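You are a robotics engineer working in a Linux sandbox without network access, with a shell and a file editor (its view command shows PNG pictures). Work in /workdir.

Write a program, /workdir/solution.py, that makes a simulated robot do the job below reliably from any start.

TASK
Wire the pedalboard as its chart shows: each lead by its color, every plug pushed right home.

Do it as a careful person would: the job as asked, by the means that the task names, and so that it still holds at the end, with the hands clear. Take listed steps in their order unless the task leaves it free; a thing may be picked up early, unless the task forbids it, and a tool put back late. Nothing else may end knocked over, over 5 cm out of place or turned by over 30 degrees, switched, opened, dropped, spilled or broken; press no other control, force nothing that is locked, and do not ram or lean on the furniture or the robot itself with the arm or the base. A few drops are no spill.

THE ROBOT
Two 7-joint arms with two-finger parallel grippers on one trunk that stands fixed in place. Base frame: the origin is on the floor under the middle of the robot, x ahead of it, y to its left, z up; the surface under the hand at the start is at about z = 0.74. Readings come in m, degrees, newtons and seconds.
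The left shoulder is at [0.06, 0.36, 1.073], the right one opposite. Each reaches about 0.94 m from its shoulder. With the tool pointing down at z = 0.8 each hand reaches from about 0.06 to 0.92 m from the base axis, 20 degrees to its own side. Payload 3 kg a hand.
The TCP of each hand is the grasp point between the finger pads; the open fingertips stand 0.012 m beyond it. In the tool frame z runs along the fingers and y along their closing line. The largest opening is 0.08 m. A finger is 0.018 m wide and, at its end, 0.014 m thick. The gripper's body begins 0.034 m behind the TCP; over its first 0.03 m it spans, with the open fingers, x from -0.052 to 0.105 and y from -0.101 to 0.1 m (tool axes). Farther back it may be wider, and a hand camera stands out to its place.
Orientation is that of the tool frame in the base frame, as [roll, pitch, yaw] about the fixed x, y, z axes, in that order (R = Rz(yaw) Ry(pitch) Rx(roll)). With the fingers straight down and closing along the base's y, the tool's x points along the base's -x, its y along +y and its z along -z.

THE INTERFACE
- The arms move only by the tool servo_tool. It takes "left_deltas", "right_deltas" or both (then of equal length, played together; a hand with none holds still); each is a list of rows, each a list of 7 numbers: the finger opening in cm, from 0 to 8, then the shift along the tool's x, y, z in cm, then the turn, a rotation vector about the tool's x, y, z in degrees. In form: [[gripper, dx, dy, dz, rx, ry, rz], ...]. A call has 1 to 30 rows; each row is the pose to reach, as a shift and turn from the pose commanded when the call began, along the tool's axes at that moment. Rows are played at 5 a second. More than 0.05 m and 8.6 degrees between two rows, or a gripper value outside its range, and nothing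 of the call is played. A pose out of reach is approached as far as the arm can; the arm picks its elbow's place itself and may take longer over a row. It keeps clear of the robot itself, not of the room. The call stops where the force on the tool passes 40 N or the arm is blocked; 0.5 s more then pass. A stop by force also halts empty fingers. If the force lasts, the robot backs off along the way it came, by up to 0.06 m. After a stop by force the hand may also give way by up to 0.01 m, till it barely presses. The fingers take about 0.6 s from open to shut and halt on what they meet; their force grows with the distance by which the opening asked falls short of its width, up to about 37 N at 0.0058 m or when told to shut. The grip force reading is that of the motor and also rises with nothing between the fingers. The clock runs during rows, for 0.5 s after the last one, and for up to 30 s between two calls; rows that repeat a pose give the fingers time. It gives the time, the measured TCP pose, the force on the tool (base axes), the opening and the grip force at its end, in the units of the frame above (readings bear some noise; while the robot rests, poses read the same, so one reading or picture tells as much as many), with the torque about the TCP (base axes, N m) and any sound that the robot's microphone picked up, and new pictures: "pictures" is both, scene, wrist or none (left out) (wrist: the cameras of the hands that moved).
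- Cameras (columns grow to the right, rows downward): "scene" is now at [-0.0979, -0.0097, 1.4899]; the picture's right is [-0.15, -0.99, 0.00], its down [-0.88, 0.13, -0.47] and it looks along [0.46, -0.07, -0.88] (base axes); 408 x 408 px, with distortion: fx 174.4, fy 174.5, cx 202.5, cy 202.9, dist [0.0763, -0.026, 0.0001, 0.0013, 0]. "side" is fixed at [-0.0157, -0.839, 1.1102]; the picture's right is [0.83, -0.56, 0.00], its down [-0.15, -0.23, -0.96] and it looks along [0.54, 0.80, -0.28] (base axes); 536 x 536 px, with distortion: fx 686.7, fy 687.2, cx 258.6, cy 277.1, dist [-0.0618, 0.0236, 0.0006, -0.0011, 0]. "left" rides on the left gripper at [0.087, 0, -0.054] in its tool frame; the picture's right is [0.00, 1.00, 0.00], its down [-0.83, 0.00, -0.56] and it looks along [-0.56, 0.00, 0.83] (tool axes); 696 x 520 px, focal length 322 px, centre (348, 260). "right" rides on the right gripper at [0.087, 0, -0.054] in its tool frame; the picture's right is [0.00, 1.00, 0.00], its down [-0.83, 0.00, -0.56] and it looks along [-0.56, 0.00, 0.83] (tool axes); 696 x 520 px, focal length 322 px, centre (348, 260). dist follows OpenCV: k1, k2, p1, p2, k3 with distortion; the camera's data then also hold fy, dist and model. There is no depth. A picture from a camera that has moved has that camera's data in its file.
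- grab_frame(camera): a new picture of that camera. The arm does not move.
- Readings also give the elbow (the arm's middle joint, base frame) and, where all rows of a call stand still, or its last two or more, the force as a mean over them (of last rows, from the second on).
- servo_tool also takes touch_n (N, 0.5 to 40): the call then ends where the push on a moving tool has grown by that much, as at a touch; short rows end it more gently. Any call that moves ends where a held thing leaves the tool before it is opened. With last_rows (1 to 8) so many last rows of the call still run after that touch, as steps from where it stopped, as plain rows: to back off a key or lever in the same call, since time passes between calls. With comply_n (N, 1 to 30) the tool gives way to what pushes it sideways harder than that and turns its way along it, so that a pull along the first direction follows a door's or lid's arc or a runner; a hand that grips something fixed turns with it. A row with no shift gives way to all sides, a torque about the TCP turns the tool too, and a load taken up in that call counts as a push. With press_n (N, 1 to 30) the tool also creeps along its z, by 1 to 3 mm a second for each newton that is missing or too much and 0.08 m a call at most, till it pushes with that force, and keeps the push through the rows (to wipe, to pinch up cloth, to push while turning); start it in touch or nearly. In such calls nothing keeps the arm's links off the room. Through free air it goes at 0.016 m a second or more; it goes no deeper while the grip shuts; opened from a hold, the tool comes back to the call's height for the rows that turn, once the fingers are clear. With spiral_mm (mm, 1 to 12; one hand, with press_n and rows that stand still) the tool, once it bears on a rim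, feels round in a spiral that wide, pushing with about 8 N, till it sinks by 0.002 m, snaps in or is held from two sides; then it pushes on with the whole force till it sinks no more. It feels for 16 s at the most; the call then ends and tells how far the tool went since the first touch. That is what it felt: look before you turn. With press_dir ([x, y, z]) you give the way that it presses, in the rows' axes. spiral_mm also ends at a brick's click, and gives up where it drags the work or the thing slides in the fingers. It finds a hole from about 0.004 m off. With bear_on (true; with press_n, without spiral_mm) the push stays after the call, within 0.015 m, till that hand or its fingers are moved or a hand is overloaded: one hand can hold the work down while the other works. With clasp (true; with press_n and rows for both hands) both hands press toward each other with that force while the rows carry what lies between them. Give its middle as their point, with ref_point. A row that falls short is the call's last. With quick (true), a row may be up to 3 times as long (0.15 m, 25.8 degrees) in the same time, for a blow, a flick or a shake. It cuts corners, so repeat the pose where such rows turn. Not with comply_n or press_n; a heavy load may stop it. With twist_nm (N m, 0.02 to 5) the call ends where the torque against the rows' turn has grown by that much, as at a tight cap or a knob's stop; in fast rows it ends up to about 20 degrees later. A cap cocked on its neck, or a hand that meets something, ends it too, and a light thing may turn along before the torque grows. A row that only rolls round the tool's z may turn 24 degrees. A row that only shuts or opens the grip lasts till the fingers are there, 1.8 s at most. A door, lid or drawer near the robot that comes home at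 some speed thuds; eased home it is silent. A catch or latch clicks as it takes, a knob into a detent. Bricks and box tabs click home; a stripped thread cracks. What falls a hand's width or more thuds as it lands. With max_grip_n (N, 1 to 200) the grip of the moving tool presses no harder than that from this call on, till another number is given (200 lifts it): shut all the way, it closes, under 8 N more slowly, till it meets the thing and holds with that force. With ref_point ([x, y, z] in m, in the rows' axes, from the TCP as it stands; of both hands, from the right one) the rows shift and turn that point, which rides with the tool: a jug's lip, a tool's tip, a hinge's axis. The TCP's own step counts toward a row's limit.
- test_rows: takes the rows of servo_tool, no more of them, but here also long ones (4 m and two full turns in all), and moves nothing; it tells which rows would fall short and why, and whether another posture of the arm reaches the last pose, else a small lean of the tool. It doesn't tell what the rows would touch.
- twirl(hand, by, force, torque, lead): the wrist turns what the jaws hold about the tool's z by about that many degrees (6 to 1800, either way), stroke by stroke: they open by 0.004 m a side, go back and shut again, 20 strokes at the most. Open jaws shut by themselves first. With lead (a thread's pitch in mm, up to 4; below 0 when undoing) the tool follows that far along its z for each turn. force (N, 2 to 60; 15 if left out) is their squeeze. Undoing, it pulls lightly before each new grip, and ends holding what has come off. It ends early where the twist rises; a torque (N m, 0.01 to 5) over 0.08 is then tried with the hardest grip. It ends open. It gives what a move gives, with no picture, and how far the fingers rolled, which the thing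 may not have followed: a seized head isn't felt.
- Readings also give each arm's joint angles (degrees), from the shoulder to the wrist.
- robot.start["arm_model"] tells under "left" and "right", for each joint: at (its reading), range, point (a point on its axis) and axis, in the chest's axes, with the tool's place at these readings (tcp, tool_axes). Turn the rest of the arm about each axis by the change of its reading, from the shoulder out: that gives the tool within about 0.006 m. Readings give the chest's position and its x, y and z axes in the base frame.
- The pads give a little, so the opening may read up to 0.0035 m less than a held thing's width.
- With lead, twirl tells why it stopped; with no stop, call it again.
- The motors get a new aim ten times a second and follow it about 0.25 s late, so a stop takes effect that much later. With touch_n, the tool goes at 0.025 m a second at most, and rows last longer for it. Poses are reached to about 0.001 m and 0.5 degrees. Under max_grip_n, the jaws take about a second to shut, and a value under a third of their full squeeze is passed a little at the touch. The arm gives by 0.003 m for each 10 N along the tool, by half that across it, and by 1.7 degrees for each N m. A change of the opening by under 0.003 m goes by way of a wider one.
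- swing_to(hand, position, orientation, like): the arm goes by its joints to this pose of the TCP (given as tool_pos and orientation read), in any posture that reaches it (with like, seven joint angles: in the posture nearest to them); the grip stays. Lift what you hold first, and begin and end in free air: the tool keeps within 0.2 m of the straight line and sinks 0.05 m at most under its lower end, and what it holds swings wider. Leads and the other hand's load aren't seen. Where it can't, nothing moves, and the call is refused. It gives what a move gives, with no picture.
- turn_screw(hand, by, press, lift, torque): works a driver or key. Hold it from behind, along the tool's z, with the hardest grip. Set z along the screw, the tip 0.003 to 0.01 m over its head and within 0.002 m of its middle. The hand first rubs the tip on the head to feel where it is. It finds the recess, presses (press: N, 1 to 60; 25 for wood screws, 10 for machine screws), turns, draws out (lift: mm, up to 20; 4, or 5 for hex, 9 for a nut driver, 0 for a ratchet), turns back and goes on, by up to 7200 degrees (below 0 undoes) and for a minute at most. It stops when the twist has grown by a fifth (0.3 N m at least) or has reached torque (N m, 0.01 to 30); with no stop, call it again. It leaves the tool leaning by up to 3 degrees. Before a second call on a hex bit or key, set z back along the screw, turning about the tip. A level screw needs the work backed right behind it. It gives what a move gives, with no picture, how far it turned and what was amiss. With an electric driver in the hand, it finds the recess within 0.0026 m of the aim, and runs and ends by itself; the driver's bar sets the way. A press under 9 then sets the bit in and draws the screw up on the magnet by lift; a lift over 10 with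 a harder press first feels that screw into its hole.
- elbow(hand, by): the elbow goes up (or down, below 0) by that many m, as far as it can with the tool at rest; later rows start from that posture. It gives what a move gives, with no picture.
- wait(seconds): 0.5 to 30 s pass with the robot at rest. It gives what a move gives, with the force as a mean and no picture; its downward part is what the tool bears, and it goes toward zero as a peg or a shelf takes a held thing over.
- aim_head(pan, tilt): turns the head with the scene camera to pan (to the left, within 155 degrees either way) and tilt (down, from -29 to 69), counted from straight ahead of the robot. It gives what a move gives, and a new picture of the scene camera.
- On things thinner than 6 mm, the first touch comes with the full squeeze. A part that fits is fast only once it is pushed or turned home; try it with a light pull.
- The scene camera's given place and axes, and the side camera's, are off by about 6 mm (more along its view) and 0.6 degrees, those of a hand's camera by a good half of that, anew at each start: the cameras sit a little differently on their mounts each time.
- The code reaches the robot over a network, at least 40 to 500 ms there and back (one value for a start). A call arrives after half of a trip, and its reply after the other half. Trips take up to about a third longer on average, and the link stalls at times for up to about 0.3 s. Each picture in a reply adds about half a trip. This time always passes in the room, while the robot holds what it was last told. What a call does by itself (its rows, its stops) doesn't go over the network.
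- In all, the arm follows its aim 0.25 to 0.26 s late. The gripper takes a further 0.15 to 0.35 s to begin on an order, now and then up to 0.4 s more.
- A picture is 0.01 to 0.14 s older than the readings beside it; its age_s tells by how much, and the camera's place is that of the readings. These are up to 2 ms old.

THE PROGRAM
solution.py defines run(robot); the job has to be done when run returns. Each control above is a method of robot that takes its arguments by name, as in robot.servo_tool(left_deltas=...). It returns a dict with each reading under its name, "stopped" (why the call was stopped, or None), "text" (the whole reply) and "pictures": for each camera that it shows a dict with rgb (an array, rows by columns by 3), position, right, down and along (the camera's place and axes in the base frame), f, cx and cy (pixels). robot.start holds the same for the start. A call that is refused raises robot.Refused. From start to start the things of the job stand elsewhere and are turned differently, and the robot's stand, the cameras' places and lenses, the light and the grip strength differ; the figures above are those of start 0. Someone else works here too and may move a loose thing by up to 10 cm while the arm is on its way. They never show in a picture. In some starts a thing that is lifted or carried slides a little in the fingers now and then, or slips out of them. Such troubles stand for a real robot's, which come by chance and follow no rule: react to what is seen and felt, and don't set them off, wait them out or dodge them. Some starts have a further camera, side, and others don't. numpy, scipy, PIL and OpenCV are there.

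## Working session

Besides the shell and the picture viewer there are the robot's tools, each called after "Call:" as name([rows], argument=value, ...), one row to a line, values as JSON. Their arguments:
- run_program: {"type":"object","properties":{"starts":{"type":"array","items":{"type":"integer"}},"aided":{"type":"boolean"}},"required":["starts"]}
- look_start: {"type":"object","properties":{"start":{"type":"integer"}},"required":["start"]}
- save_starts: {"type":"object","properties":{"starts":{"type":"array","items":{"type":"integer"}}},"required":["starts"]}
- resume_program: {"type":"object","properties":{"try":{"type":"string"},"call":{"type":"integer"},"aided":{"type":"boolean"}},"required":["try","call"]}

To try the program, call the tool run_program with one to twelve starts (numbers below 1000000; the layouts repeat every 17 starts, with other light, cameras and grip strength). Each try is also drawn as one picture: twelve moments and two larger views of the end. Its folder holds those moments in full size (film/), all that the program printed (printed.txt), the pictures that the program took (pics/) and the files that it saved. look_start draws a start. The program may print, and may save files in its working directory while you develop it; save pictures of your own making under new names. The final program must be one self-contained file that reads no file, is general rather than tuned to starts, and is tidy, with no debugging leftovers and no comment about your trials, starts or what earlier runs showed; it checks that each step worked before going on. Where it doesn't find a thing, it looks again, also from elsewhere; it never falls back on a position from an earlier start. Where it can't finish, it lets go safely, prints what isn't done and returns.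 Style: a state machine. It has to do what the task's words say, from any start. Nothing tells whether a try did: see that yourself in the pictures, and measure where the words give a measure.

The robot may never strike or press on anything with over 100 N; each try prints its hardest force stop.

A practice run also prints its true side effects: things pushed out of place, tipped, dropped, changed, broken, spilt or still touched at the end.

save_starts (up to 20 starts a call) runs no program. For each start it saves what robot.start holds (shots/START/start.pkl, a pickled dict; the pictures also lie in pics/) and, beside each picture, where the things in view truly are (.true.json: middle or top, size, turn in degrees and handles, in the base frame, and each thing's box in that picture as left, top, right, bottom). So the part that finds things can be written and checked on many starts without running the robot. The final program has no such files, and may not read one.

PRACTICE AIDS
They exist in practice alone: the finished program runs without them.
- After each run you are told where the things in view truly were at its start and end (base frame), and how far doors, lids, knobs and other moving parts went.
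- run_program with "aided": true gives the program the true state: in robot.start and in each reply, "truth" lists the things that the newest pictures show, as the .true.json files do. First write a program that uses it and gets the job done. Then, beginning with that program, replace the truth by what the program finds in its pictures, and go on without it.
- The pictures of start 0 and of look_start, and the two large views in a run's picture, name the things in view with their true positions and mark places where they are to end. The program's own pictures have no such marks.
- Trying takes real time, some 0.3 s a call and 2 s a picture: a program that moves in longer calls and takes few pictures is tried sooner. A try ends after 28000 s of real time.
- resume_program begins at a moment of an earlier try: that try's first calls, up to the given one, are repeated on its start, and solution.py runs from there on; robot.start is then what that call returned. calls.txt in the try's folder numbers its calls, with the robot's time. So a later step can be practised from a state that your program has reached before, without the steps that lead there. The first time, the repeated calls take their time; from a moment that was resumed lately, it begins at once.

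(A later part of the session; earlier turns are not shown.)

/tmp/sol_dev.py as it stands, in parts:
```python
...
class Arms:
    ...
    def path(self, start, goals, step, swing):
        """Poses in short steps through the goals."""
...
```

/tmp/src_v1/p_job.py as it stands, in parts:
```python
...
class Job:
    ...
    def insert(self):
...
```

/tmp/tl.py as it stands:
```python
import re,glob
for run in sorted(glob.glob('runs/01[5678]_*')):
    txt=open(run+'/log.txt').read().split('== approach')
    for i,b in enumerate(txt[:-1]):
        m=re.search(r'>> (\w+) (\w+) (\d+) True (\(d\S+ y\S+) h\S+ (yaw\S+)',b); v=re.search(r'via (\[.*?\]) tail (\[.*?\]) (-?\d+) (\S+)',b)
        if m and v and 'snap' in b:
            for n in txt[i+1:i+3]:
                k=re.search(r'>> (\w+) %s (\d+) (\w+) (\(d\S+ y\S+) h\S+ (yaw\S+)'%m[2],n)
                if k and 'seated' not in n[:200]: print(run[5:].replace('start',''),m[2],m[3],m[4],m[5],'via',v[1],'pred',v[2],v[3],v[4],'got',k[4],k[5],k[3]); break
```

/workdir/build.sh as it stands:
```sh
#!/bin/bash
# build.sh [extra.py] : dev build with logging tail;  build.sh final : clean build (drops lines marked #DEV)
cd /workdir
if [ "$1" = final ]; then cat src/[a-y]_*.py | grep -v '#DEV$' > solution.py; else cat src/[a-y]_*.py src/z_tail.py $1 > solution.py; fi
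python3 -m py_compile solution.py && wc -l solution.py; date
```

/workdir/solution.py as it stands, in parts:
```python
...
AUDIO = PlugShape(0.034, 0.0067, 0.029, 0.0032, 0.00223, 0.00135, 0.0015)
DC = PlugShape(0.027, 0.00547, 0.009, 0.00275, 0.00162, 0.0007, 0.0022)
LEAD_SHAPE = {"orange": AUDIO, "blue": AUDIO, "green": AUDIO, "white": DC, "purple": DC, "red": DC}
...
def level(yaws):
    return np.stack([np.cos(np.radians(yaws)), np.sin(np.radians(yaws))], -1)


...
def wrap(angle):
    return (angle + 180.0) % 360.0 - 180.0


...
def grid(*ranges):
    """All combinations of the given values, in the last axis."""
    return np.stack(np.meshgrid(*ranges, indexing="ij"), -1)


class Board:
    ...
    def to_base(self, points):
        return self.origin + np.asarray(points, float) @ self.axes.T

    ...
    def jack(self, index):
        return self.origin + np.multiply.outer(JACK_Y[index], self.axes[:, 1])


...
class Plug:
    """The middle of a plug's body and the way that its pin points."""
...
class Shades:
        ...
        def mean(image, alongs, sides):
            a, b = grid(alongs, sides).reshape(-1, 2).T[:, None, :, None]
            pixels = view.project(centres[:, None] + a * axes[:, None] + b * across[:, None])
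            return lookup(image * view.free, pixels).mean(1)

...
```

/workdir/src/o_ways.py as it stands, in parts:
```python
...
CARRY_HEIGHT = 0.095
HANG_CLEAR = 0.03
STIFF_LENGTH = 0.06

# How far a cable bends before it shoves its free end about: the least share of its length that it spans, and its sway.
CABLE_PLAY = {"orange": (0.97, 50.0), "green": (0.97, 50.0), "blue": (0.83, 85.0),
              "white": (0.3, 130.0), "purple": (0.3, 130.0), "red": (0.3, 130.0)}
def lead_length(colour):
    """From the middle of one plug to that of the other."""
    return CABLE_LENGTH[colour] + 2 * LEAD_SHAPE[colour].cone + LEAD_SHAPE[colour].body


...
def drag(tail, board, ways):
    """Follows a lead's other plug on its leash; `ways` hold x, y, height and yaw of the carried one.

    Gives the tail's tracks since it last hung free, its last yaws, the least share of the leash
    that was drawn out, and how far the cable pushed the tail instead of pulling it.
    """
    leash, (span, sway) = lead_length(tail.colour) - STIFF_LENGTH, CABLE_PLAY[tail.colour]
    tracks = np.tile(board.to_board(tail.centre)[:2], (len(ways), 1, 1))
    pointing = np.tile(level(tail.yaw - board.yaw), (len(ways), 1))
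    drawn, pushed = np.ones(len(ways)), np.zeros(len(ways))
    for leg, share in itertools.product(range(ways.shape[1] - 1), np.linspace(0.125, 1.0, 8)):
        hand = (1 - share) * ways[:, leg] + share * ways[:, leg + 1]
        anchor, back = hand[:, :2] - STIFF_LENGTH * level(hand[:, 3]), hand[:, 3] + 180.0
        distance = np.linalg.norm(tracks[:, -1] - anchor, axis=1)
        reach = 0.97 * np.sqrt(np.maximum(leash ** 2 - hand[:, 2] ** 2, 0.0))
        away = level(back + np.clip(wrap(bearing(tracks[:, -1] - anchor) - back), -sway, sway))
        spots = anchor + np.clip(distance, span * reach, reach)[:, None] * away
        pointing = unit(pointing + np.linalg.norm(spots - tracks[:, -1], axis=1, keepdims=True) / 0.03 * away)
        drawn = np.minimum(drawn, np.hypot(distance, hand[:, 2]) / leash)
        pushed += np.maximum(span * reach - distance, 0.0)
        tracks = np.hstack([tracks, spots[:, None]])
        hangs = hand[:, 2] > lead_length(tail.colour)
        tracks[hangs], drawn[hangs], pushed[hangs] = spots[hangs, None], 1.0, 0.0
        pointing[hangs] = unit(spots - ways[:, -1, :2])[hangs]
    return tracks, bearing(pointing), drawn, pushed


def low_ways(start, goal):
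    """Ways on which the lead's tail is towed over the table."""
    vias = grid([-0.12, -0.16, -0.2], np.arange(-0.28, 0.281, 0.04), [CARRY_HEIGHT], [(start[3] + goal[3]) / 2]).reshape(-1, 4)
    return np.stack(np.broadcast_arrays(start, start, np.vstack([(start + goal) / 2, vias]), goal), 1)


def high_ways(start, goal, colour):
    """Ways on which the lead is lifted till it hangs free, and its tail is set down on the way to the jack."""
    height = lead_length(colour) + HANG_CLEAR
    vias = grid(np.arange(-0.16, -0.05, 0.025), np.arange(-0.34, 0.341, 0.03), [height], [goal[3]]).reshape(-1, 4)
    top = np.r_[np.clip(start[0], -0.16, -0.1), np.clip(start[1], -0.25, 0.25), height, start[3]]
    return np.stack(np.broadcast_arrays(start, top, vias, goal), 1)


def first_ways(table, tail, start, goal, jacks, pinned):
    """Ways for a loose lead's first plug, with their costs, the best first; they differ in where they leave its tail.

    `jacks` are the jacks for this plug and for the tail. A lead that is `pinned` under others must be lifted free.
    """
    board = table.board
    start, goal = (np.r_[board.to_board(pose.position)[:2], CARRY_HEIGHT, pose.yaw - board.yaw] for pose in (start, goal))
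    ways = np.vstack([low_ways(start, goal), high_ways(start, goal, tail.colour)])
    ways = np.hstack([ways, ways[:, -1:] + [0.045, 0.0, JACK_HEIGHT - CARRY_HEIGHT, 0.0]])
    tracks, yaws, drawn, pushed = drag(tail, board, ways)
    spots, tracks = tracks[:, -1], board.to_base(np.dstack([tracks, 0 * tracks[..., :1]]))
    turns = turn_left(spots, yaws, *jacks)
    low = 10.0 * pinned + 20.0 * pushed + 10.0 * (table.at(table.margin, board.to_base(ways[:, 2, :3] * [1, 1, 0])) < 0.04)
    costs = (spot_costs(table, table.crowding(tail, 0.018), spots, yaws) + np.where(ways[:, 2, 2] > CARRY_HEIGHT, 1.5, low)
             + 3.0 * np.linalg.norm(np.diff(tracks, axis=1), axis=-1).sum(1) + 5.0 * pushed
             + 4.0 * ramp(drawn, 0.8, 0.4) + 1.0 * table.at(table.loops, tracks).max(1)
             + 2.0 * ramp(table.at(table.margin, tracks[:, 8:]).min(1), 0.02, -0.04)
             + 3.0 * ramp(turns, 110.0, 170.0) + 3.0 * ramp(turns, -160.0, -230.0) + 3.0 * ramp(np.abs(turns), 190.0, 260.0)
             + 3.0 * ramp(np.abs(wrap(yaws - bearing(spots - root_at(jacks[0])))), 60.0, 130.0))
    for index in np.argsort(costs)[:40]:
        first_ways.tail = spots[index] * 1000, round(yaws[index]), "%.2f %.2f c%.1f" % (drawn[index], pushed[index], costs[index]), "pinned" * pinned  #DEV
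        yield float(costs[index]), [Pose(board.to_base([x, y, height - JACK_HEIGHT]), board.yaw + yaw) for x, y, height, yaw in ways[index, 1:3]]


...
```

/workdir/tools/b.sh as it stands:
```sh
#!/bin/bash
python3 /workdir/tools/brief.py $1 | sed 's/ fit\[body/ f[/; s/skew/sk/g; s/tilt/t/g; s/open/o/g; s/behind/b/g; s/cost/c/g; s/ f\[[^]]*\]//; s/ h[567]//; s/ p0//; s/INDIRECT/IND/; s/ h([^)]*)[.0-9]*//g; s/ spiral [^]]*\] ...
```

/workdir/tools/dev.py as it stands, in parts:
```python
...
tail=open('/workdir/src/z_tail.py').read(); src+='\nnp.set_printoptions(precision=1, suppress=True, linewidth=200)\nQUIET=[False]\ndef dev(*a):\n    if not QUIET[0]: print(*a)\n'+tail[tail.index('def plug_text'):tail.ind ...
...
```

```bash
cd /workdir; sed -i "s#runs/01\[45\]_\*#runs/01[5678]_*#" /tmp/tl.py; python3 /tmp/tl.py | grep -E "orange|green" | cut -c1-170
```

```text
015_0 green 11 (d111 y-126 yaw-53 via [ -96.6 -157.4   95. ] pred [-156.9  -52. ] 96 0.92 got (d153 y-41 yaw102 True
015_0 orange 1 (d267 y224 yaw97 via [-120.  120.  153.] pred [-202.3   70.4] -118 0.90 got (d220 y110 yaw-138 False
015_1 green 11 (d114 y69 yaw-106 via [-120. -240.  153.] pred [-141.1 -109.5] 79 0.62 got (d167 y-54 yaw101 False
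015_1 orange 1 (d194 y244 yaw78 via [-120.  200.   95.] pred [-213.3   81.5] -121 0.94 got (d227 y118 yaw-148 True
015_10 orange 1 (d211 y192 yaw95 via [-200.  200.   95.] pred [-191.8   61.9] -99 0.96 got (d246 y193 yaw182 False
015_11 green 11 (d123 y223 yaw93 via [-200.  200.  153.] pred [-162.5  -52.6] 94 0.85 got (d149 y-51 yaw98 True
015_11 orange 2 (d236 y17 yaw-88 via [-120.  120.  153.] pred [-227.   216.2] 105 0.83 got (d225 y225 yaw146 True
015_2 orange 1 (d211 y317 yaw85 via [-120.  280.  153.] pred [-202.6  164.4] -109 0.66 got (d245 y206 yaw-183 True
015_3 orange 2 (d192 y14 yaw-92 via [-120.   80.  153.] pred [-169.4  207.2] 86 0.60 got (d212 y247 yaw137 True
015_4 green 11 (d115 y65 yaw-90 via [-200. -120.  153.] pred [-190.5  -61.1] 99 0.96 got (d188 y-76 yaw120 True
015_4 orange 1 (d244 y-43 yaw-90 via [-160.  240.  153.] pred [-225.8  202.6] -135 0.70 got (d220 y282 yaw140 False
015_5 orange 1 (d193 y242 yaw77 via [-120.  200.   95.] pred [-213.    79.7] -121 0.96 got (d227 y126 yaw-146 True
015_7 green 11 (d115 y212 yaw92 via [-160. -120.  153.] pred [-161.8  -89.6] 47 0.72 got (d212 y-289 yaw-135 False
015_7 orange 2 (d236 y-32 yaw-91 via [-120.  200.  153.] pred [-226.5  187.8] 130 0.76 got (d191 y271 yaw121 True
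015_8 orange 1 (d171 y270 yaw81 via [-125.2  230.1   95. ] pred [-204.6   71.8] -105 0.92 got (d217 y109 yaw-138 True
015_8 green 11 (d117 y249 yaw82 via [-200.  -40.  153.] pred [-184.5  -58.1] 81 0.72 got (d242 y-190 yaw-182 False
016_23 green 11 (d108 y25 yaw-91 via [-200. -280.   95.] pred [-222.4  -92.4] 108 0.93 got (d194 y-87 yaw-246 False
016_29 green 10 (d69 y225 yaw88 via [-200. -160.   95.] pred [-245.6 -214.8] -148 0.74 got (d156 y-14 yaw-265 True
016_29 orange 1 (d210 y211 yaw87 via [-144.3  201.8   95. ] pred [-221.6   91.7] -124 0.98 got (d246 y198 yaw178 False
016_30 orange 1 (d280 y195 yaw100 via [-176.8  195.7   95. ] pred [-218.4   91.5] -126 0.97 got (d230 y121 yaw-148 True
016_31 green 10 (d121 y203 yaw96 via [-160.  -80.   95.] pred [-221.4 -251.4] -117 0.83 got (d156 y-290 yaw-103 True
017_19 green 10 (d137 y-24 yaw87 via [-200.  -80.   95.] pred [-223.  -251.4] -111 0.94 got (d200 y-272 yaw-125 False
017_19 orange 1 (d212 y317 yaw87 via [-160.  280.   95.] pred [-221.1   91.4] -110 0.93 got (d245 y189 yaw-176 True
017_20 green 11 (d66 y301 yaw65 via [-73.7  53.3  95. ] pred [-223.5  -91.7] 146 0.82 got (d244 y-190 yaw-182 False
017_20 orange 2 (d192 y9 yaw-96 via [-160.   40.   95.] pred [-223.4  250.9] 111 0.92 got (d246 y160 yaw177 True
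017_23 green 11 (d110 y25 yaw-97 via [-200. -280.   95.] pred [-222.4  -91.5] 108 0.93 got (d180 y-80 yaw106 True
017_23 orange 1 (d199 y214 yaw91 via [-138.   202.6   95. ] pred [-221.6   91.6] -125 0.98 got (d206 y93 yaw-133 True
017_24 green 11 (d139 y-24 yaw-98 via [-200. -280.   95.] pred [-221.7  -91.8] 108 0.93 got (d192 y-84 yaw122 True
017_24 orange 1 (d241 y201 yaw89 via [-159.8  196.3   95. ] pred [-221.8   91.4] -125 0.98 got (d233 y132 yaw-153 True
017_26 green 10 (d112 y178 yaw96 via [-200.  -80.   95.] pred [-221.4 -251.5] -111 0.85 got (d80 y-141 yaw16 False
017_26 orange 1 (d217 y160 yaw89 via [-147.1  177.5   95. ] pred [-220.1   91.5] -126 0.98 got (d237 y140 yaw-156 True
017_27 green 10 (d125 y203 yaw75 via [-160.  -80.   95.] pred [-221.  -251.2] -112 0.82 got (d87 y-60 yaw41 False
017_27 orange 1 (d212 y194 yaw90 via [-145.5  193.2   95. ] pred [-222.    91.8] -125 0.98 got (d247 y182 yaw186 False
017_28 green 11 (d111 y-5 yaw-85 via [-160. -240.   95.] pred [-222.1  -91.7] 119 0.97 got (d122 y-24 yaw85 True
017_28 orange 1 (d235 y249 yaw92 via [-200.  240.   95.] pred [-220.2   91.3] -119 0.97 got (d225 y121 yaw-145 True
017_31 orange 1 (d233 y189 yaw93 via [-156.  191.   95.] pred [-222.2   91.6] -125 0.98 got (d225 y121 yaw-146 True
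017_32 green 10 (d65 y262 yaw84 via [-72.7  58.5  95. ] pred [-223.6  -46.5] 148 0.85 got (d124 y-9 yaw77 False
017_33 green 10 (d69 y170 yaw82 via [-120.  160.   95.] pred [-231.9  -60.9] 153 0.83 got (d93 y-38 yaw25 False
017_33 orange 1 (d232 y211 yaw92 via [-155.6  201.2   95. ] pred [-221.8   91.5] -124 0.97 got (d225 y114 yaw-143 True
018_36 green 10 (d67 y258 yaw87 via [-160.  -280.   265.8] pred [-215.3 -251.3] -133 0.91 got (d242 y-160 yaw-179 True
018_36 orange 1 (d213 y316 yaw87 via [-160.  280.   95.] pred [-220.8   92. ] -110 0.94 got (d245 y191 yaw-179 True
018_37 green 11 (d65 y305 yaw86 via [-160.   -40.   265.8] pred [-222.9  -91.3] 133 0.91 got (d245 y-183 yaw-185 False
018_37 orange 1 (d203 y3 yaw-85 via [-160.    50.   265.8] pred [-222.7   91.5] -133 0.91 got (d246 y189 yaw184 False
018_38 green 11 (d116 y61 yaw-91 via [-160. -240.   95.] pred [-223.1  -91.7] 119 0.97 got (d190 y-80 yaw119 True
018_38 orange 1 (d245 y-48 yaw-94 via [-160.    20.   265.8] pred [-227.    91.4] -133 0.91 got (d244 y190 yaw-178 True
018_40 green 11 (d109 y22 yaw-97 via [-200. -240.   95.] pred [-222.8  -91.4] 117 0.96 got (d186 y-81 yaw116 True
018_40 orange 1 (d202 y212 yaw90 via [-160.  200.   95.] pred [-222.3   91. ] -124 0.97 got (d205 y85 yaw-128 True
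018_43 green 10 (d110 y178 yaw95 via [-160.  -310.   265.8] pred [-222.6 -251.4] -133 0.91 got (d243 y-164 yaw-175 True
018_43 orange 1 (d202 y-74 yaw-89 via [-160.    50.   265.8] pred [-220.6   91.7] -133 0.91 got (d244 y187 yaw182 False
018_44 green 11 (d73 y-32 yaw-92 via [ -75.9 -113.7   95. ] pred [-222.4  -91.4] 130 0.98 got (d147 y-51 yaw90 True
018_44 orange 1 (d212 y192 yaw97 via [-160.    80.   265.8] pred [-222.5   91.8] -133 0.91 got (d245 y184 yaw185 False
018_46 green 10 (d67 y224 yaw87 via [-160.  -310.   265.8] pred [-223.8 -251.4] -133 0.91 got (d242 y-158 yaw-179 True
018_48 green 10 (d120 y204 yaw97 via [-160.  -250.   265.8] pred [-223.  -251.3] -133 0.91 got (d242 y-169 yaw-172 True
018_48 orange 1 (d217 y-43 yaw-84 via [-160.    50.   265.8] pred [-221.2   91.5] -133 0.91 got (d242 y167 yaw193 False
018_49 green 10 (d64 y261 yaw86 via [-160.  -310.   265.8] pred [-223.4 -251.2] -133 0.91 got (d244 y-156 yaw-178 True
018_49 orange 1 (d188 y6 yaw-95 via [-160.    80.   265.8] pred [-223.1   91.9] -133 0.91 got (d245 y189 yaw182 False
```

```bash
cd /workdir; for r in runs/01[3-8]_*; do n=$(grep -c "== give_up_jack" $r/log.txt); p=$(grep -c "== put_back" $r/log.txt); l=$(grep -c "== lay_down" $r/log.txt); a=$(grep -c "== approach" $r/log.txt); echo -n "${r#runs/} g$n p$p l$l a$a; "; done | sed 's/_start/_/g' | fold -w 200; echo; grep -h "conveyed" runs/01[3-8]_*/log.txt | awk '{print $2, ($3<1?"lost":"held")}' | sort | uniq -c; python3 - <<'E'
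import re,glob
for run in sorted(glob.glob('/workdir/runs/01[3-8]_*')):
    for b in open(run+'/log.txt').read().split('== approach'):
        hs=re.findall(r'hold \[(.*?)\] (\S+)',b)
        if len(hs)>=2:
            a,c=[list(map(float,h[0].split())) for h in hs[:2]]
            if abs(a[0]-c[0])>1.5 or abs(a[2]-c[2])>1.2 or abs(a[3]-c[3])>6: print(run[-11:],re.search(r'>> (\w+ \w+ \d+)',b)[1],hs[:2],'GIVEUP' if 'give_up' in b else '')
E
```

```text
013_11 g0 p0 l0 a0; 014_0 g0 p0 l1 a4; 014_11 g0 p0 l0 a4; 014_3 g0 p0 l0 a4; 014_7 g0 p0 l0 a4; 015_0 g0 p2 l3 a19; 015_1 g0 p0 l2 a16; 015_10 g0 p0 l3 a24; 015_11 g0 p1 l4 a24; 015_2 g0 p2 l1 a24; 0
15_3 g0 p0 l3 a24; 015_4 g0 p1 l4 a20; 015_5 g0 p0 l0 a20; 015_7 g0 p1 l3 a24; 015_8 g0 p0 l5 a20; 016_19 g0 p0 l0 a2; 016_20 g0 p0 l1 a2; 016_23 g0 p2 l0 a5; 016_24 g1 p0 l1 a2; 016_26 g0 p0 l0 a4; 0
16_27 g0 p0 l0 a3; 016_28 g0 p0 l0 a4; 016_29 g1 p1 l3 a20; 016_30 g1 p0 l1 a13; 016_31 g0 p0 l0 a5; 016_32 g0 p0 l0 a2; 016_33 g1 p0 l1 a2; 017_19 g2 p3 l6 a21; 017_20 g0 p0 l2 a15; 017_23 g0 p2 l3 a
20; 017_24 g1 p0 l1 a13; 017_26 g0 p15 l11 a34; 017_27 g0 p3 l5 a18; 017_28 g0 p0 l1 a13; 017_31 g0 p11 l10 a34; 017_32 g0 p10 l8 a34; 017_33 g1 p3 l3 a34; 018_36 g0 p0 l1 a13; 018_37 g0 p0 l3 a15; 01
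8_38 g0 p0 l0 a14; 018_40 g0 p0 l0 a14; 018_43 g0 p0 l1 a13; 018_44 g0 p0 l1 a13; 018_46 g0 p0 l1 a14; 018_48 g0 p0 l1 a13; 018_49 g0 p0 l2 a19; 018_50 g2 p0 l3 a11; 
     14 False held
      1 False lost
    473 True held
/015_start2 right white 3 [(' 1.4 -0.2  4.4  3.1', '0.77'), (' 1.7 -0.2  7.3 -2.2', '1.00')] 
/015_start2 left white 7 [('1.  0.2 6.4 3.9', '0.75'), (' 1.4  0.2  8.5 -2.8', '1.00')] 
/015_start5 left blue 4 [(' 2.5  0.   6.1 -2.7', '0.89'), (' 2.8 -0.   7.6 -6.2', '0.66')] 
/015_start7 right white 3 [(' 2.3 -0.3  6.8  3.3', '0.70'), (' 1.5 -0.3  8.  -2.7', '1.00')] 
/015_start8 right purple 5 [(' 2.1  0.1  7.8 -3. ', '0.93'), (' 0.5  0.1  7.  -4. ', '0.89')] 
016_start24 right purple 9 [('  6.1   0.2  11.1 -15. ', '0.57'), (' 10.    0.2  13.5 -13.1', '0.73')] 
016_start24 left purple 5 [(' 5.9  0.1  7.9 -9.6', '0.61'), (' 11.6   0.1  13.3 -10.4', '0.52')] GIVEUP
016_start27 left purple 5 [(' 5.4  0.1  8.9 -9.3', '0.70'), ('  3.1   0.    7.6 -10. ', '0.75')] 
016_start29 right purple 9 [(' 3.9 -0.2  8.2 -3.9', '0.80'), (' 5.4 -0.2  8.9 -2.4', '0.89')] 
016_start29 left white 7 [(' -1.9   0.1  15.5 -21.9', '0.80'), ('-1.6  0.2 14.  -4.9', '0.82')] GIVEUP
016_start30 right white 3 [(' -5.3  -0.   18.  -14.3', '0.45'), (' -7.1  -0.1  16.5 -22. ', '0.32')] GIVEUP
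017_start19 left purple 9 [('  2.1   0.    6.6 -22.2', '0.48'), ('  3.7   0.1   7.4 -21.3', '0.48')] GIVEUP
017_start19 left green 10 [('  3.5   0.2   5.9 -15.6', '0.39'), ('  8.8   0.4   9.  -13.6', '0.48')] GIVEUP
017_start19 right white 3 [('2.4 0.2 7.6 4. ', '0.66'), (' 1.2  0.1  8.7 -3.3', '1.00')] 
017_start23 left green 11 [(' 0.4  0.1 10.4 -5.2', '0.75'), (' 2.1  0.  10.9 -3.1', '0.93')] 
017_start23 right green 10 [(' 7.5 -0.1  3.9 -8.6', '0.61'), (' 4.8  0.2  2.4 -9.9', '0.61')] 
017_start27 left red 12 [(' 5.  -0.4 11.5 -4. ', '0.64'), (' 1.3 -0.2  9.5 -5.7', '0.52')] 
017_start27 left white 3 [(' 6.4  0.1  9.1 -4.8', '0.43'), (' 10.   -0.4   9.5 -10.7', '0.59')] 
017_start31 left red 6 [(' -4.   -0.1   2.7 -27.6', '0.32'), ('  3.8   0.    9.6 -29.3', '0.50')] 
017_start32 left blue 4 [(' 0.2  0.2  6.4 -2.6', '0.80'), (' 1.3  0.1  8.1 -5.2', '0.61')] 
018_start36 left red 6 [(' 1.4 -0.1  7.2 -0.9', '1.00'), (' 1.3 -0.1  8.5  6.5', '0.84')] 
018_start37 left purple 5 [('  1.5   0.1  13.  -23.4', '0.68'), (' -0.1  -0.   12.1 -24.1', '0.77')] 
018_start46 left green 11 [(' 2.  -0.   7.2 -3.7', '0.95'), (' 1.6 -0.1  8.2  4.1', '0.95')] 
018_start48 left red 12 [(' 8.1  0.   5.1 24.3', '0.43'), (' 3.1  0.   8.1 -2.3', '0.98')] 
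```

```bash
cd /workdir; tools/b.sh 018_start49 250; grep -n "purple" runs/018_start49/log.txt | cut -c1-200 | head -50
```

```text
##### 018_start49
 57: L green 10 (d64 y261 yaw86 s0.97) [sk64 z14 c2.6] shut 12.4 sp P30/14*
 162: L green 11 (d244 y-156 yaw-178 s1.00) [sk0 z14 c0.0] shut 12.3 P30/16*
 231: R purple 5 IND (d28 y96 yaw82 s1.00) [rake sk0 t24 o0 b39 z16 c4.5] cable 0.65 [-0.5 0. 0.] RAKE
 267: L purple 5 (d108 y-245 yaw-102 s0.92) [sk0 z14 c0.8] shut 9.7 P10/19*
 358: R purple 5 (d12 y38 h46 yaw0 s0.00) [seated sk0 z50 c0.0] shut 10.1 sp snap P8/18
 448: R purple 5 (d12 y38 h46 yaw0 s0.00) [seated sk0 z50 c0.0] shut 9.8 sp snap P8/15
 538: R purple 5 (d12 y38 h46 yaw0 s0.00) [seated sk0 z50 c0.0] shut 9.8 P9/21*
 623: L red 6 (d103 y288 yaw68 s1.00) [sk12 z14 c0.5] shut 9.8 sp snap P9/17
 739: R red 12 (d43 y-278 yaw-44 s0.98) [sk-51 t24 o52 b-1 z16 c2.7] shut 9.3 sp snap P9/20
 804: L blue 8 (d112 y-125 yaw-77 s1.00) [sk0 z14 c0.3] shut 12.5 P30/17*
 906: R blue 4 (d246 y131 yaw101 s1.00) [sk12 z14 c0.5] !! swing refused right it found no way there; nothing moved shut 12.1 P30/13*
 970: L white 7 (d172 y-236 yaw-94 s0.99) [sk-34 z14 c1.6] shut 9.7 LAY_DOWN place [-150. -255.] -70.0 0.3
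 1020: L purple 9 (d240 y-186 yaw-304 s0.79) [sk-51 z14 c2.5] FAILED
 1046: L purple 9 (d239 y-186 yaw-114 s0.99) [sk-24 z14 c1.3] shut 9.8 P10/18*
 1110: L white 7 (d150 y-257 yaw-69 s0.94) [sk0 z14 c0.0] shut 9.8 P10/21*
 1222: L white 3 (d117 y229 yaw78 s0.96) [sk0 z14 c0.0] shut 10.0 P10/22*
 1286: L orange 1 (d188 y6 yaw-95 s1.00) [sk0 z14 c0.6] shut 12.4 sp P31/12*
 1366: R orange 2 IND (d245 y189 yaw182 s1.00) [sk-34 z14 c1.4] shut 12.1 LAY_DOWN place [-170. 75.] -90.0 1.7
 1430: L orange 2 (d173 y70 yaw-105 s1.00) [sk0 z14 c0.0] shut 12.4 P32/13*
 end 1491
10:   order ['green', 'purple', 'red', 'blue', 'white', 'orange']
44:   order ['green', 'purple', 'red', 'blue', 'white', 'orange']
70:   order ['purple', 'red', 'blue', 'white', 'orange']
71:   purple 5 (d28 y96 h6 yaw82 p0 s1.00) 3.5 [rake skew0 tilt24 open0 behind39 z16 cost4.5]
72:   purple 9 (d28 y96 h6 yaw82 p0 s1.00) 4.3 [rake skew0 tilt24 open0 behind39 z16 cost4.5]
73:   purple 5 (d74 y-248 h6 yaw-98 p0 s0.95) 3.5 None
74:   purple 9 (d74 y-248 h6 yaw-98 p0 s0.95) 4.3 None
76:  >> right purple 5 False (d28 y96 h6 yaw82 p0 s1.00) [rake skew0 tilt24 open0 behind39 z16 cost4.5]
87:   order ['purple', 'red', 'blue', 'white', 'orange']
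88:   purple 5 (d105 y98 h6 yaw92 p0 s1.00) 3.6 [body skew12 tilt14 open23 behind-2 z16 cost2.2]
89:   purple 9 (d105 y98 h6 yaw92 p0 s1.00) 4.3 [body skew12 tilt14 open23 behind-2 z16 cost2.2]
90:   purple 5 (d108 y-245 h6 yaw-102 p0 s0.92) 3.6 [body skew0 tilt4 open25 behind-2 z14 cost0.8]
91:   purple 9 (d108 y-245 h6 yaw-102 p0 s0.92) 4.3 [body skew0 tilt4 open25 behind-2 z14 cost0.8]
93:  >> left purple 5 True (d108 y-245 h6 yaw-102 p0 s0.92) [body skew0 tilt4 open25 behind-2 z14 cost0.8]
119:   purple 9 (d154 y-228 h6 yaw-89 p0 s0.96) 0.0 None
121:  >> right purple 5 True (d12 y38 h46 yaw0 p0 s0.00) [seated skew0 tilt4 open16 behind3 z50 cost0.0]
144:   purple 9 (d159 y-226 h6 yaw-92 p0 s0.97) 0.0 None
146:  >> right purple 5 True (d12 y38 h46 yaw0 p0 s0.00) [seated skew0 tilt4 open16 behind3 z50 cost0.0]
169:   purple 9 (d186 y-220 h6 yaw-99 p0 s1.00) 0.0 None
171:  >> right purple 5 True (d12 y38 h46 yaw0 p0 s0.00) [seated skew0 tilt4 open16 behind3 z50 cost0.0]
193:   order ['purple', 'red', 'blue', 'white', 'orange']
194:   purple 9 (d182 y-222 h6 yaw-99 p0 s1.00) 0.0 None
228:   order ['red', 'purple', 'blue', 'white', 'orange']
255:   order ['purple', 'blue', 'white', 'orange']
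256:   purple 9 (d181 y-210 h6 yaw-97 p0 s1.00) 0.0 None
289:   order ['blue', 'purple', 'white', 'orange']
316:   order ['purple', 'white', 'orange']
317:   purple 9 (d182 y-210 h6 yaw-96 p0 s0.98) 0.0 None
340:   order ['purple', 'white', 'orange']
341:   purple 9 (d240 y-186 h6 yaw-304 p0 s0.79) 0.0 [body skew0 tilt4 open25 behind2 z14 cost0.5]
343:  >> left purple 9 True (d240 y-186 h6 yaw-304 p0 s0.79) [body skew-51 tilt4 open52 behind-5 z14 cost2.5]
350:   order ['purple', 'white', 'orange']
351:   purple 9 (d239 y-186 h6 yaw-114 p0 s0.99) 0.0 [body skew0 tilt4 open25 behind-2 z14 cost1.0]
353:  >> left purple 9 True (d239 y-186 h6 yaw-114 p0 s0.99) [body skew-24 tilt4 open35 behind-3 z14 cost1.3]
```

```bash
cd /workdir; python3 tools/plan.py 018_start49:345 018_start49:530 018_start49:1015 2>&1 | tail -12
```

```text
   via [-160.   200.   448.8] tail [-198.    93.7] 103 0.78 0.00 c4.7 pinned
   order ['purple', 'red', 'blue', 'white', 'orange']
   purple 9 (d185 y-220 h6 yaw-99 p0 s0.99) 0.0 None
   red 6 (d101 y-122 h6 yaw-84 p0 s1.00) 3.8 [body skew0 tilt24 open25 behind2 z16 cost1.2]
   red 12 (d101 y-122 h6 yaw-84 p0 s1.00) 4.6 [body skew0 tilt24 open25 behind2 z16 cost1.2]
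   red 6 (d103 y289 h6 yaw69 p0 s1.00) 3.8 [body skew12 tilt4 open29 behind2 z14 cost0.6]
   red 12 (d103 y289 h6 yaw69 p0 s1.00) 4.6 [body skew12 tilt4 open29 behind2 z14 cost0.6]
018_start49:530 0.9 0.6 0.9 ('left', 'red', 6, np.True_, '(d103 y289 h6 yaw69 p0 s1.00)', '[body skew12 tilt4 open29 behind2 z14 cost0.6]')
   via [ -60.  -280.   448.8] tail [-122.4 -224.3] -91 0.65 0.01 c6.0 pinned
   order ['purple', 'white', 'orange']
   purple 9 (d240 y-186 h6 yaw-305 p0 s0.79) 0.0 [body skew0 tilt4 open25 behind2 z14 cost0.5]
018_start49:1015 1.1 0.5 1.1 ('left', 'purple', 9, np.True_, '(d240 y-186 h6 yaw-305 p0 s0.79)', '[body skew-51 tilt4 open52 behind-5 z14 cost2.5]')
```

View /workdir/view/a.png

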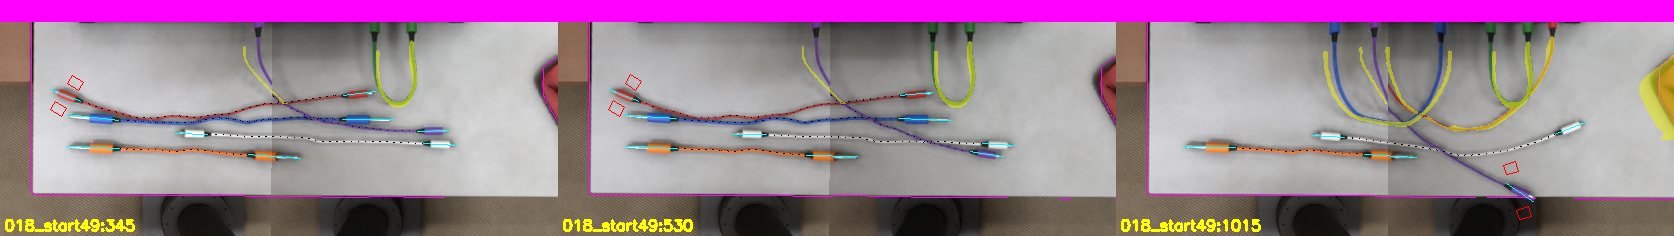

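```bash
cd /workdir; sed -n 93,172p runs/018_start49/log.txt | grep -E "via|>>|purple 9"; echo; grep -n -B12 -A12 "!! move failed" runs/018_start44/log.txt | cut -c1-330
```

```text
  >> left purple 5 True (d108 y-245 h6 yaw-102 p0 s0.92) [body skew0 tilt4 open25 behind-2 z14 cost0.8]
   via [-160.  -220.   378.8] tail [-193.7 -155.4] -116 0.75 0.00 c3.5 pinned
   purple 9 (d154 y-228 h6 yaw-89 p0 s0.96) 0.0 None
  >> right purple 5 True (d12 y38 h46 yaw0 p0 s0.00) [seated skew0 tilt4 open16 behind3 z50 cost0.0]
   via [-160.  -220.   378.8] tail [-193.9 -155.5] -116 0.75 0.00 c3.5 pinned
   purple 9 (d159 y-226 h6 yaw-92 p0 s0.97) 0.0 None
  >> right purple 5 True (d12 y38 h46 yaw0 p0 s0.00) [seated skew0 tilt4 open16 behind3 z50 cost0.0]
   via [-160.  -220.   378.8] tail [-193.9 -155.5] -116 0.75 0.00 c3.5 pinned
   purple 9 (d186 y-220 h6 yaw-99 p0 s1.00) 0.0 None
  >> right purple 5 True (d12 y38 h46 yaw0 p0 s0.00) [seated skew0 tilt4 open16 behind3 z50 cost0.0]

302-   jacks [[0, 1, 2], [13]] 0.11 [-0.3  0.3  0.1] -0.03
303-   seats {11: -0.5, 10: -0.5, 9: 0.3, 5: 1.8, 12: 0.5, 6: 0.8, 4: -0.5, 8: -0.5, 7: 0.5, 3: 0.3}
304-   order ['orange']
305-   orange 1 (d212 y192 h4 yaw97 p0 s1.00) 6.1 [body skew0 tilt4 open27 behind2 z13 cost0.0]
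306-   orange 2 (d212 y192 h4 yaw97 p0 s1.00) 9.3 [body skew0 tilt4 open27 behind2 z13 cost0.0]
307-   orange 1 (d192 y-42 h4 yaw-88 p0 s1.00) 6.1 [body skew0 tilt4 open27 behind2 z13 cost1.0]
308-   orange 2 (d192 y-42 h4 yaw-88 p0 s1.00) 6.5 [body skew0 tilt4 open27 behind2 z13 cost1.0]
309-== approach t=844
310-  >> left orange 1 True (d212 y192 h4 yaw97 p0 s1.00) [body skew0 tilt4 open27 behind2 z13 cost0.0]
311-== measure_plug t=853
312-   fit (d211 y192 h7 yaw95 p-1 s1.00) [body skew0 tilt3 open27 behind2 z13 cost0.0]
313-== take t=857
314:   !! move failed in move _split stopped in row 9 (left hand): the force on the tool passed its limit at 40 N (the readings are from after the stop); the commanded pose is now the measured one {'left': array([-0.3,  0.4,  0.2,  0.2,  0.2,  0. ])} {'left': array([ 13.,  21.,  -8., 157., -10.,   3., 108.])}
315-   down True [0.1 0.1 0.2] [-0.2  0.3 -0.1]
316-   shut 12.5 [ 2.   0.   6.  -4.1] [-0.2 -0.2 -0.1]
317-== lift t=868
318-   lifted True 12.5 over 0.00 [-0.1 -0.2 -0.3]
319-   hold [ 2.1 -0.2  7.4 -4.1] 0.95
320-== carry t=873
321-   via [-160.    80.   265.8] tail [-222.5   91.8] -133 0.91 0.07 c7.8 pinned
322-   hang picture side
323-   conveyed True 12.5 [-0.3  0.6  0.2]
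324-== line_up t=896
325-   jacks [[1]] 0.00 [ 0.5 -0.2  0. ] -0.01
326-   hold [ 2.  -0.2  7.3 -4. ] 0.98
```

```bash
cd /workdir; cat > /tmp/hang.py <<'E'
import re,glob,numpy as np
JY=[256,194,149,118,87,38,0,-38,-87,-118,-149,-194,-225,-256]
rows=[]
for run in sorted(glob.glob('/workdir/runs/01[6789]_*')+glob.glob('/workdir/runs/02*')):
    txt=open(run+'/log.txt').read().split('== approach')
    for i,b in enumerate(txt[:-1]):
        m=re.search(r'>> (\w+) (\w+) (\d+) True',b); v=re.search(r'via \[(.*?)\] tail \[(.*?)\] (-?\d+) (\S+)',b)
        if m and v and 'push_home' in b and 'conveyed True' in b:
            via=list(map(float,v[1].split())); pred=list(map(float,v[2].split()))
            k=re.search(r'\n\s+%s (\d+) \(d(\S+) y(\S+) h\S+ yaw(\S+) p\S+ s(\S+)\)'%m[2],b)
            if k and via[2]>200 and float(k[5])>0.5: rows.append((run[-11:].replace('start',''),m[2],int(m[3]),via,pred,int(v[3]),-float(k[2]),float(k[3]),float(k[4])))
if __name__=='__main__':
  for r in sorted(rows,key=lambda r:(r[1],r[2],r[3][1])):
    if r[1] not in('orange','green'): print(r[0][-6:],r[1],r[2],'via %4.0f %4.0f'%(r[3][0],r[3][1]-JY[r[2]]),'pred %4.0f %4.0f %4d'%(r[4][0],r[4][1]-JY[r[2]],r[5]),'got %4.0f %4.0f %4.0f'%(r[6],r[7]-JY[r[2]],(r[8]+180)%360-180))
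E
python3 /tmp/hang.py
```

```text
018_43 blue 4 via -135 -337 pred -185 -278 -100 got -227 -242  -99
018_36 blue 4 via -160 -307 pred -209 -269 -106 got -246 -236 -116
018_44 blue 4 via -110 -187 pred -181 -248 -101 got -220 -236  -91
018_37 blue 8 via  -85  167 pred -159  246   96 got -208  131   65
018_40 blue 8 via  -85  167 pred -159  245   96 got -202  123   49
018_48 blue 8 via  -85  197 pred -161  254   96 got -180  135   50
018_49 blue 8 via  -85  227 pred -162  265   96 got -246  218  101
018_38 blue 8 via  -85  287 pred -162  281   95 got -155  241   66
018_50 blue 8 via  -85  287 pred -162  281   95 got -197  211   80
018_37 purple 5 via  -85 -348 pred -139 -261  -97 got -135 -268  -86
018_38 purple 5 via -110 -348 pred -157 -261 -101 got -161 -268  -99
018_40 purple 5 via -110 -348 pred -156 -261 -102 got -160 -260  -91
016_19 purple 5 via -200 -318 pred  -90 -263  -66 got  -86 -228  -32
018_36 purple 5 via -160 -318 pred -194 -238 -111 got -190 -252 -100
018_46 purple 5 via -160 -318 pred -193 -238 -111 got -181 -258  -99
018_49 purple 5 via -160 -258 pred -194 -193 -116 got -154 -266  -89
018_49 purple 5 via -160 -258 pred -194 -194 -116 got -159 -264  -92
018_49 purple 5 via -160 -258 pred -194 -194 -116 got -186 -258  -99
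018_49 purple 5 via -160 -258 pred -194 -194 -116 got -182 -260  -99
017_20 purple 5 via -200 -198 pred -124 -264  -62 got  -81 -202  -29
017_19 purple 5 via -200 -158 pred  -39 -208  -25 got  -41  -93   38
016_26 purple 5 via -200 -118 pred -185 -242  -57 got -109 -237  -39
017_33 purple 9 via -200  -82 pred -133  158   78 got -111  148   51
017_26 purple 9 via -200  118 pred -106  199   26 got  -68  188    7
017_31 purple 9 via -200  118 pred -114  208   47 got  -99  185   22
016_28 purple 9 via -200  158 pred -117  250   30 got  -85  207   26
016_29 purple 9 via -200  158 pred -178  255   72 got  -53  157    8
017_28 purple 9 via -200  158 pred -117  250   30 got  -89  204   27
016_27 purple 9 via -200  198 pred -110  264   44 got  -75  161   -8
018_48 purple 9 via  -85  228 pred -138  171  103 got  -59  262   60
017_27 purple 9 via -200  238 pred -113  265   70 got  -76  176  -15
018_43 purple 9 via  -85  318 pred -136  238   99 got -131  267   84
018_50 purple 9 via  -85  348 pred -138  261   97 got -132  267   88
018_40 red 6 via -135 -340 pred -176 -261 -105 got -171 -319  -88
018_46 red 6 via -160 -340 pred -196 -260 -109 got -178 -327  -94
018_37 red 6 via  -85 -310 pred -139 -243  -97 got -111 -333  -81
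018_49 red 6 via  -85 -280 pred -139 -224  -99 got  -43 -278  -44
018_36 red 6 via -160 -220 pred -202 -182 -118 got -215 -185  -60
017_23 red 6 via -200 -200 pred  -71 -290  -16 got -106 -113   60
018_50 red 6 via -160 -190 pred -204 -162 -123 got -203 -157  -90
016_33 red 6 via -200 -160 pred  -87 -270  -22 got  -76  -90   32
017_32 red 6 via -160 -160 pred -134 -272  -51 got -140  -41   11
017_33 red 6 via -200 -160 pred  -88 -270  -23 got  -79  -91   32
018_38 red 6 via -160 -160 pred -208 -141 -126 got -212 -154  -75
016_26 red 6 via -200 -120 pred -121 -280  -57 got  -73 -338  -71
017_26 red 6 via -200 -120 pred -120 -280  -57 got  -87 -327  -61
017_20 red 6 via -200  -40 pred -178 -212  -78 got -211 -121  -39
017_19 red 12 via -200  105 pred -159  257   60 got  -96  269   45
017_24 red 12 via -200  105 pred -131  297   61 got -114  318   61
018_43 red 12 via -160  365 pred -194  276  108 got -204  314   94
018_44 red 12 via  -60  455 pred -119  336   92 got -115  346   84
018_48 red 12 via -110  455 pred -155  333   98 got -154  337   89
016_30 white 3 via -200   42 pred -192 -179  -74 got -210 -170  -92
017_19 white 3 via -200   42 pred -181 -185  -76 got -190 -187  -66
016_29 white 7 via -120   38 pred -208  137  107 got -155  152   51
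017_33 white 7 via -200   38 pred -177  185   71 got -203  127   61
017_27 white 7 via -200   78 pred -136  202   55 got -192  187   66
018_50 white 7 via -135  268 pred -175  201  110 got -174  256   98
018_43 white 7 via  -85  298 pred -138  224   99 got -109  269   78
018_44 white 7 via  -85  298 pred -138  224   99 got -135  267   88
018_49 white 7 via  -85  298 pred -137  224   99 got -117  267   78
018_48 white 7 via  -85  328 pred -138  246   98 got -123  265   82
```

```bash
cd /workdir; sed -i 's/and via\[2\]>200 //' /tmp/hang.py; python3 - <<'E'
import sys; sys.path.insert(0,'/tmp')
from hang import *
for r in sorted(rows,key=lambda r:(r[1],r[2],r[3][1])):
    if r[1]=='blue' and r[3][2]<200: print(r[0][-6:],r[1],r[2],'via %4.0f %4.0f'%(r[3][0],r[3][1]-JY[r[2]]),'pred %4.0f %4.0f %4d'%(r[4][0],r[4][1]-JY[r[2]],r[5]),'got %4.0f %4.0f %4.0f'%(r[6],r[7]-JY[r[2]],(r[8]+180)%360-180))
E
cat /tmp/first.py; cp -r src /tmp/src_018
```

```text
017_31 blue 4 via -160  -47 pred -164 -281  -86 got -145 -241  -66
016_28 blue 4 via -160   -7 pred -160 -266  -86 got  -46 -246  -45
017_24 blue 4 via -120   -7 pred -163 -281  -89 got -161 -266  -85
017_28 blue 4 via -160   -7 pred -157 -265  -86 got  -50 -249  -45
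018_46 blue 4 via -108   86 pred -175 -232  -97 got -170 -227  -59
016_29 blue 4 via -120  153 pred -165 -234  -94 got -164 -172  -72
016_30 blue 8 via -160  -73 pred -208  225   93 got -230  227   94
017_23 blue 8 via -160  -73 pred -159  246   82 got -182  248   82
017_26 blue 8 via -160  -73 pred -161  235   97 got -174  261   84
017_27 blue 8 via -160    7 pred -167  280   90 got -172  267   92
017_19 blue 8 via  -89   11 pred -162  281   92 got -147  279   85
017_33 blue 8 via -117   17 pred -173  280   96 got -200  259  101
import sys; sys.path.insert(0,'/workdir/tools')
from plan import *
import os
seen=set()
for run in sorted(glob.glob('/workdir/runs/01[567]_*')):
    n=int(run.split('start')[-1])
    if n%17 in seen or not os.path.exists(run+'/views.pkl'): continue
    name=os.path.basename(run)
    try: views,ex,board,chains=load(name,0)
    except Exception as e: continue
    seen.add(n%17); QUIET[0]=True
    table=Table([Shades(v,board,ex['plugged']) for v in views]); pl=Planner(table,ex['wiring'],chains,[]); e=pl.next_errand(None); QUIET[0]=False
    print(name,n%17,e.hand,e.plug.colour,e.jack,e.direct,plug_text(board,e.plug),grasp_text(e.grasp), [len(v) for v in table.plugs.values()])
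    e.hold=np.array([e.grasp.behind,0,0.007,-4]); e.origin=e.grasp.pose
    if e.direct: pl.way(e,e.grasp.pose.at_height(CARRY_Z),at_jack(board,e.jack,0.06).at_height(CARRY_Z),True)
```

```bash
cd /workdir; python3 - <<'E'
import re
p='src/o_ways.py'; s=open(p).read()
s=s.replace('''STIFF_LENGTH = 0.06
''','''STIFF_LENGTH = {AUDIO: 0.06, DC: 0.04}
''')
s=s.replace('''    leash, (span, sway) = lead_length(tail.colour) - STIFF_LENGTH, CABLE_PLAY[tail.colour]
''','''    stiff, (span, sway) = STIFF_LENGTH[tail.shape], CABLE_PLAY[tail.colour]
    leash = lead_length(tail.colour) - stiff
''')
s=s.replace("hand[:, :2] - STIFF_LENGTH * level(hand[:, 3])","hand[:, :2] - stiff * level(hand[:, 3])")
s=s.replace('''        spots = anchor + np.clip(distance, span * reach, reach)[:, None] * away
''','''        spots = anchor + np.clip(distance, span * reach, reach)[:, None] * away
        hangs = hand[:, 2] > lead_length(tail.colour) + HANG_CLEAR / 2
        spots = np.where(((hand[:, 2] > leash) & ~hangs)[:, None], tracks[:, -1], spots)
''')
s=s.replace('''        hangs = hand[:, 2] > lead_length(tail.colour)
        tracks[hangs]''','''        tracks[hangs]''')
s=s.replace('''    return np.stack(np.broadcast_arrays(start, start, np.vstack([(start + goal) / 2, vias]), goal), 1)
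''','''    return np.stack(np.broadcast_arrays(start, start, start, np.vstack([(start + goal) / 2, vias]), goal), 1)
''')
old=s[s.index("def high_ways"):s.index("def first_ways")]
new='''def high_ways(start, goal, colour):
    """Ways on which the lead is lifted till it hangs free, and its tail is set down on the way to the jack.

    A thick cable comes down in line with the held plug, so that plug is turned along the board meanwhile.
    """
    height = lead_length(colour) + HANG_CLEAR
    top = np.r_[np.clip(start[0], -0.16, -0.1), np.clip(start[1], -0.25, 0.25), height, start[3]]
    if LEAD_SHAPE[colour] is AUDIO:
        lows = grid(np.arange(-0.19, -0.09, 0.03), goal[1] + np.arange(-0.09, 0.091, 0.03), [CARRY_HEIGHT], [-85.0, -65.0, 65.0, 85.0]).reshape(-1, 4)
        highs = np.c_[lows[:, :2] - (lead_length(colour) - 0.1) * level(lows[:, 3]), np.full(len(lows), height), lows[:, 3]]
    else:
        lows, highs = goal, grid(np.arange(-0.185, -0.05, 0.025), np.arange(-0.34, 0.341, 0.03), [height], [goal[3]]).reshape(-1, 4)
    return np.stack(np.broadcast_arrays(start, top, highs, lows, goal), 1)


'''
s=s.replace(old,new)
s=s.replace("board.to_base(ways[:, 2, :3] * [1, 1, 0])) < 0.04)","board.to_base(ways[:, 3, :3] * [1, 1, 0])) < 0.04)")
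s=s.replace("tracks[:, 8:]).min(1)","tracks[:, 16:]).min(1)")
s=s.replace("for x, y, height, yaw in ways[index, 1:3]]","for x, y, height, yaw in ways[index, 1:4]]")
open(p,'w').write(s)
E
./build.sh; cat tools/dev.py | head -30; cat > /tmp/chk.py <<'E'
import sys; sys.path.insert(0,'/workdir/tools'); sys.path.insert(0,'/tmp')
from dev import *
import solution as S
from hang import rows,JY
B=Board(0,0,0,0)
for st in (0.06,0.05,0.04,0.03):
  S.STIFF_LENGTH[S.DC]=st; E=[]
  for r in rows:
    if r[0].startswith('018') and r[1] in('red','white','purple') and r[3][2]>200:
        goal=np.array([-0.047,JY[r[2]]/1000,0.095,0]); via=np.r_[np.array(r[3])/1000,0]
        ways=np.array([[via,via,via,goal,goal,goal+[0.04,0,-0.049,0]]])
        t,y,_,_=S.drag(S.Plug(r[1],np.zeros(3),0.),B,ways)
        E.append([1000*t[0,-1,0]-r[6],(1000*t[0,-1,1]-r[7])*np.sign(r[7]-JY[r[2]]),wrap(y[0]-r[8])*np.sign(r[7]-JY[r[2]])])
  E=np.array(E); print(st,len(E),E.mean(0),E.std(0))
E
python3 /tmp/chk.py
```

```text
2097 solution.py
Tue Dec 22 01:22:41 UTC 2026
import sys,glob,pickle,json,time
import numpy as np
src=''.join(open(f).read() for f in sorted(glob.glob('/workdir/src/[a-y]_*.py')))
tail=open('/workdir/src/z_tail.py').read(); src+='\nnp.set_printoptions(precision=1, suppress=True, linewidth=200)\nQUIET=[False]\ndef dev(*a):\n    if not QUIET[0]: print(*a)\n'+tail[tail.index('def plug_text'):tail.index('_move_both = ')]
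open('/tmp/sol_dev.py','w').write(src); sys.path.insert(0,'/tmp')
from sol_dev import *
def old_views(path):
    L=pickle.load(open(path,'rb')); cams={}; V=[]
    for c in L:
        h=c['hand']
        if h not in cams: cams[h]=Camera(c,*c['tcp'])
        v=View(cams[h],c['rgb'],*c['tcp'],c['width']); v.hand=h; V.append(v)
    return cams,V
def save(name,im):
    if im.dtype!=np.uint8: im=np.clip(im*160,0,255).astype(np.uint8)
    cv2.imwrite('/workdir/view/'+name+'.png',im[:,:,::-1] if im.ndim==3 else im)
def tile(ims,cols):
    H=max(i.shape[0] for i in ims);W=max(i.shape[1] for i in ims)
    ims=[np.pad(i,((0,H-i.shape[0]),(0,W-i.shape[1]),(0,0))) for i in ims]
    while len(ims)%cols: ims.append(ims[0]*0)
    return np.vstack([np.hstack(ims[i:i+cols]) for i in range(0,len(ims),cols)])
def run_views(run,final=True):
    run=sorted(glob.glob(f'/workdir/runs/{run}*'),key=len)[0]
    L=pickle.load(open(run+'/views.pkl','rb')); files={}
    for f in glob.glob(run+'/pics/*.png'):
        if f.endswith(('left.png','right.png')):
            im=np.ascontiguousarray(cv2.imread(f)[:,:,::-1]); files[int(im.sum())]=(f,im)
    cams={};V=[]
    for c in L:
        h=c['hand']
0.06 27 [-21.1  -6.3  27.3] [26.  15.3 19.7]
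0.05 27 [-12.8   1.1  27.5] [25.9 14.7 19.1]
0.04 27 [-0.7 -5.6 26. ] [24.2 27.5 17.9]
0.03 27 [ 4.1 14.7 27.7] [25.9 17.1 17.7]
```

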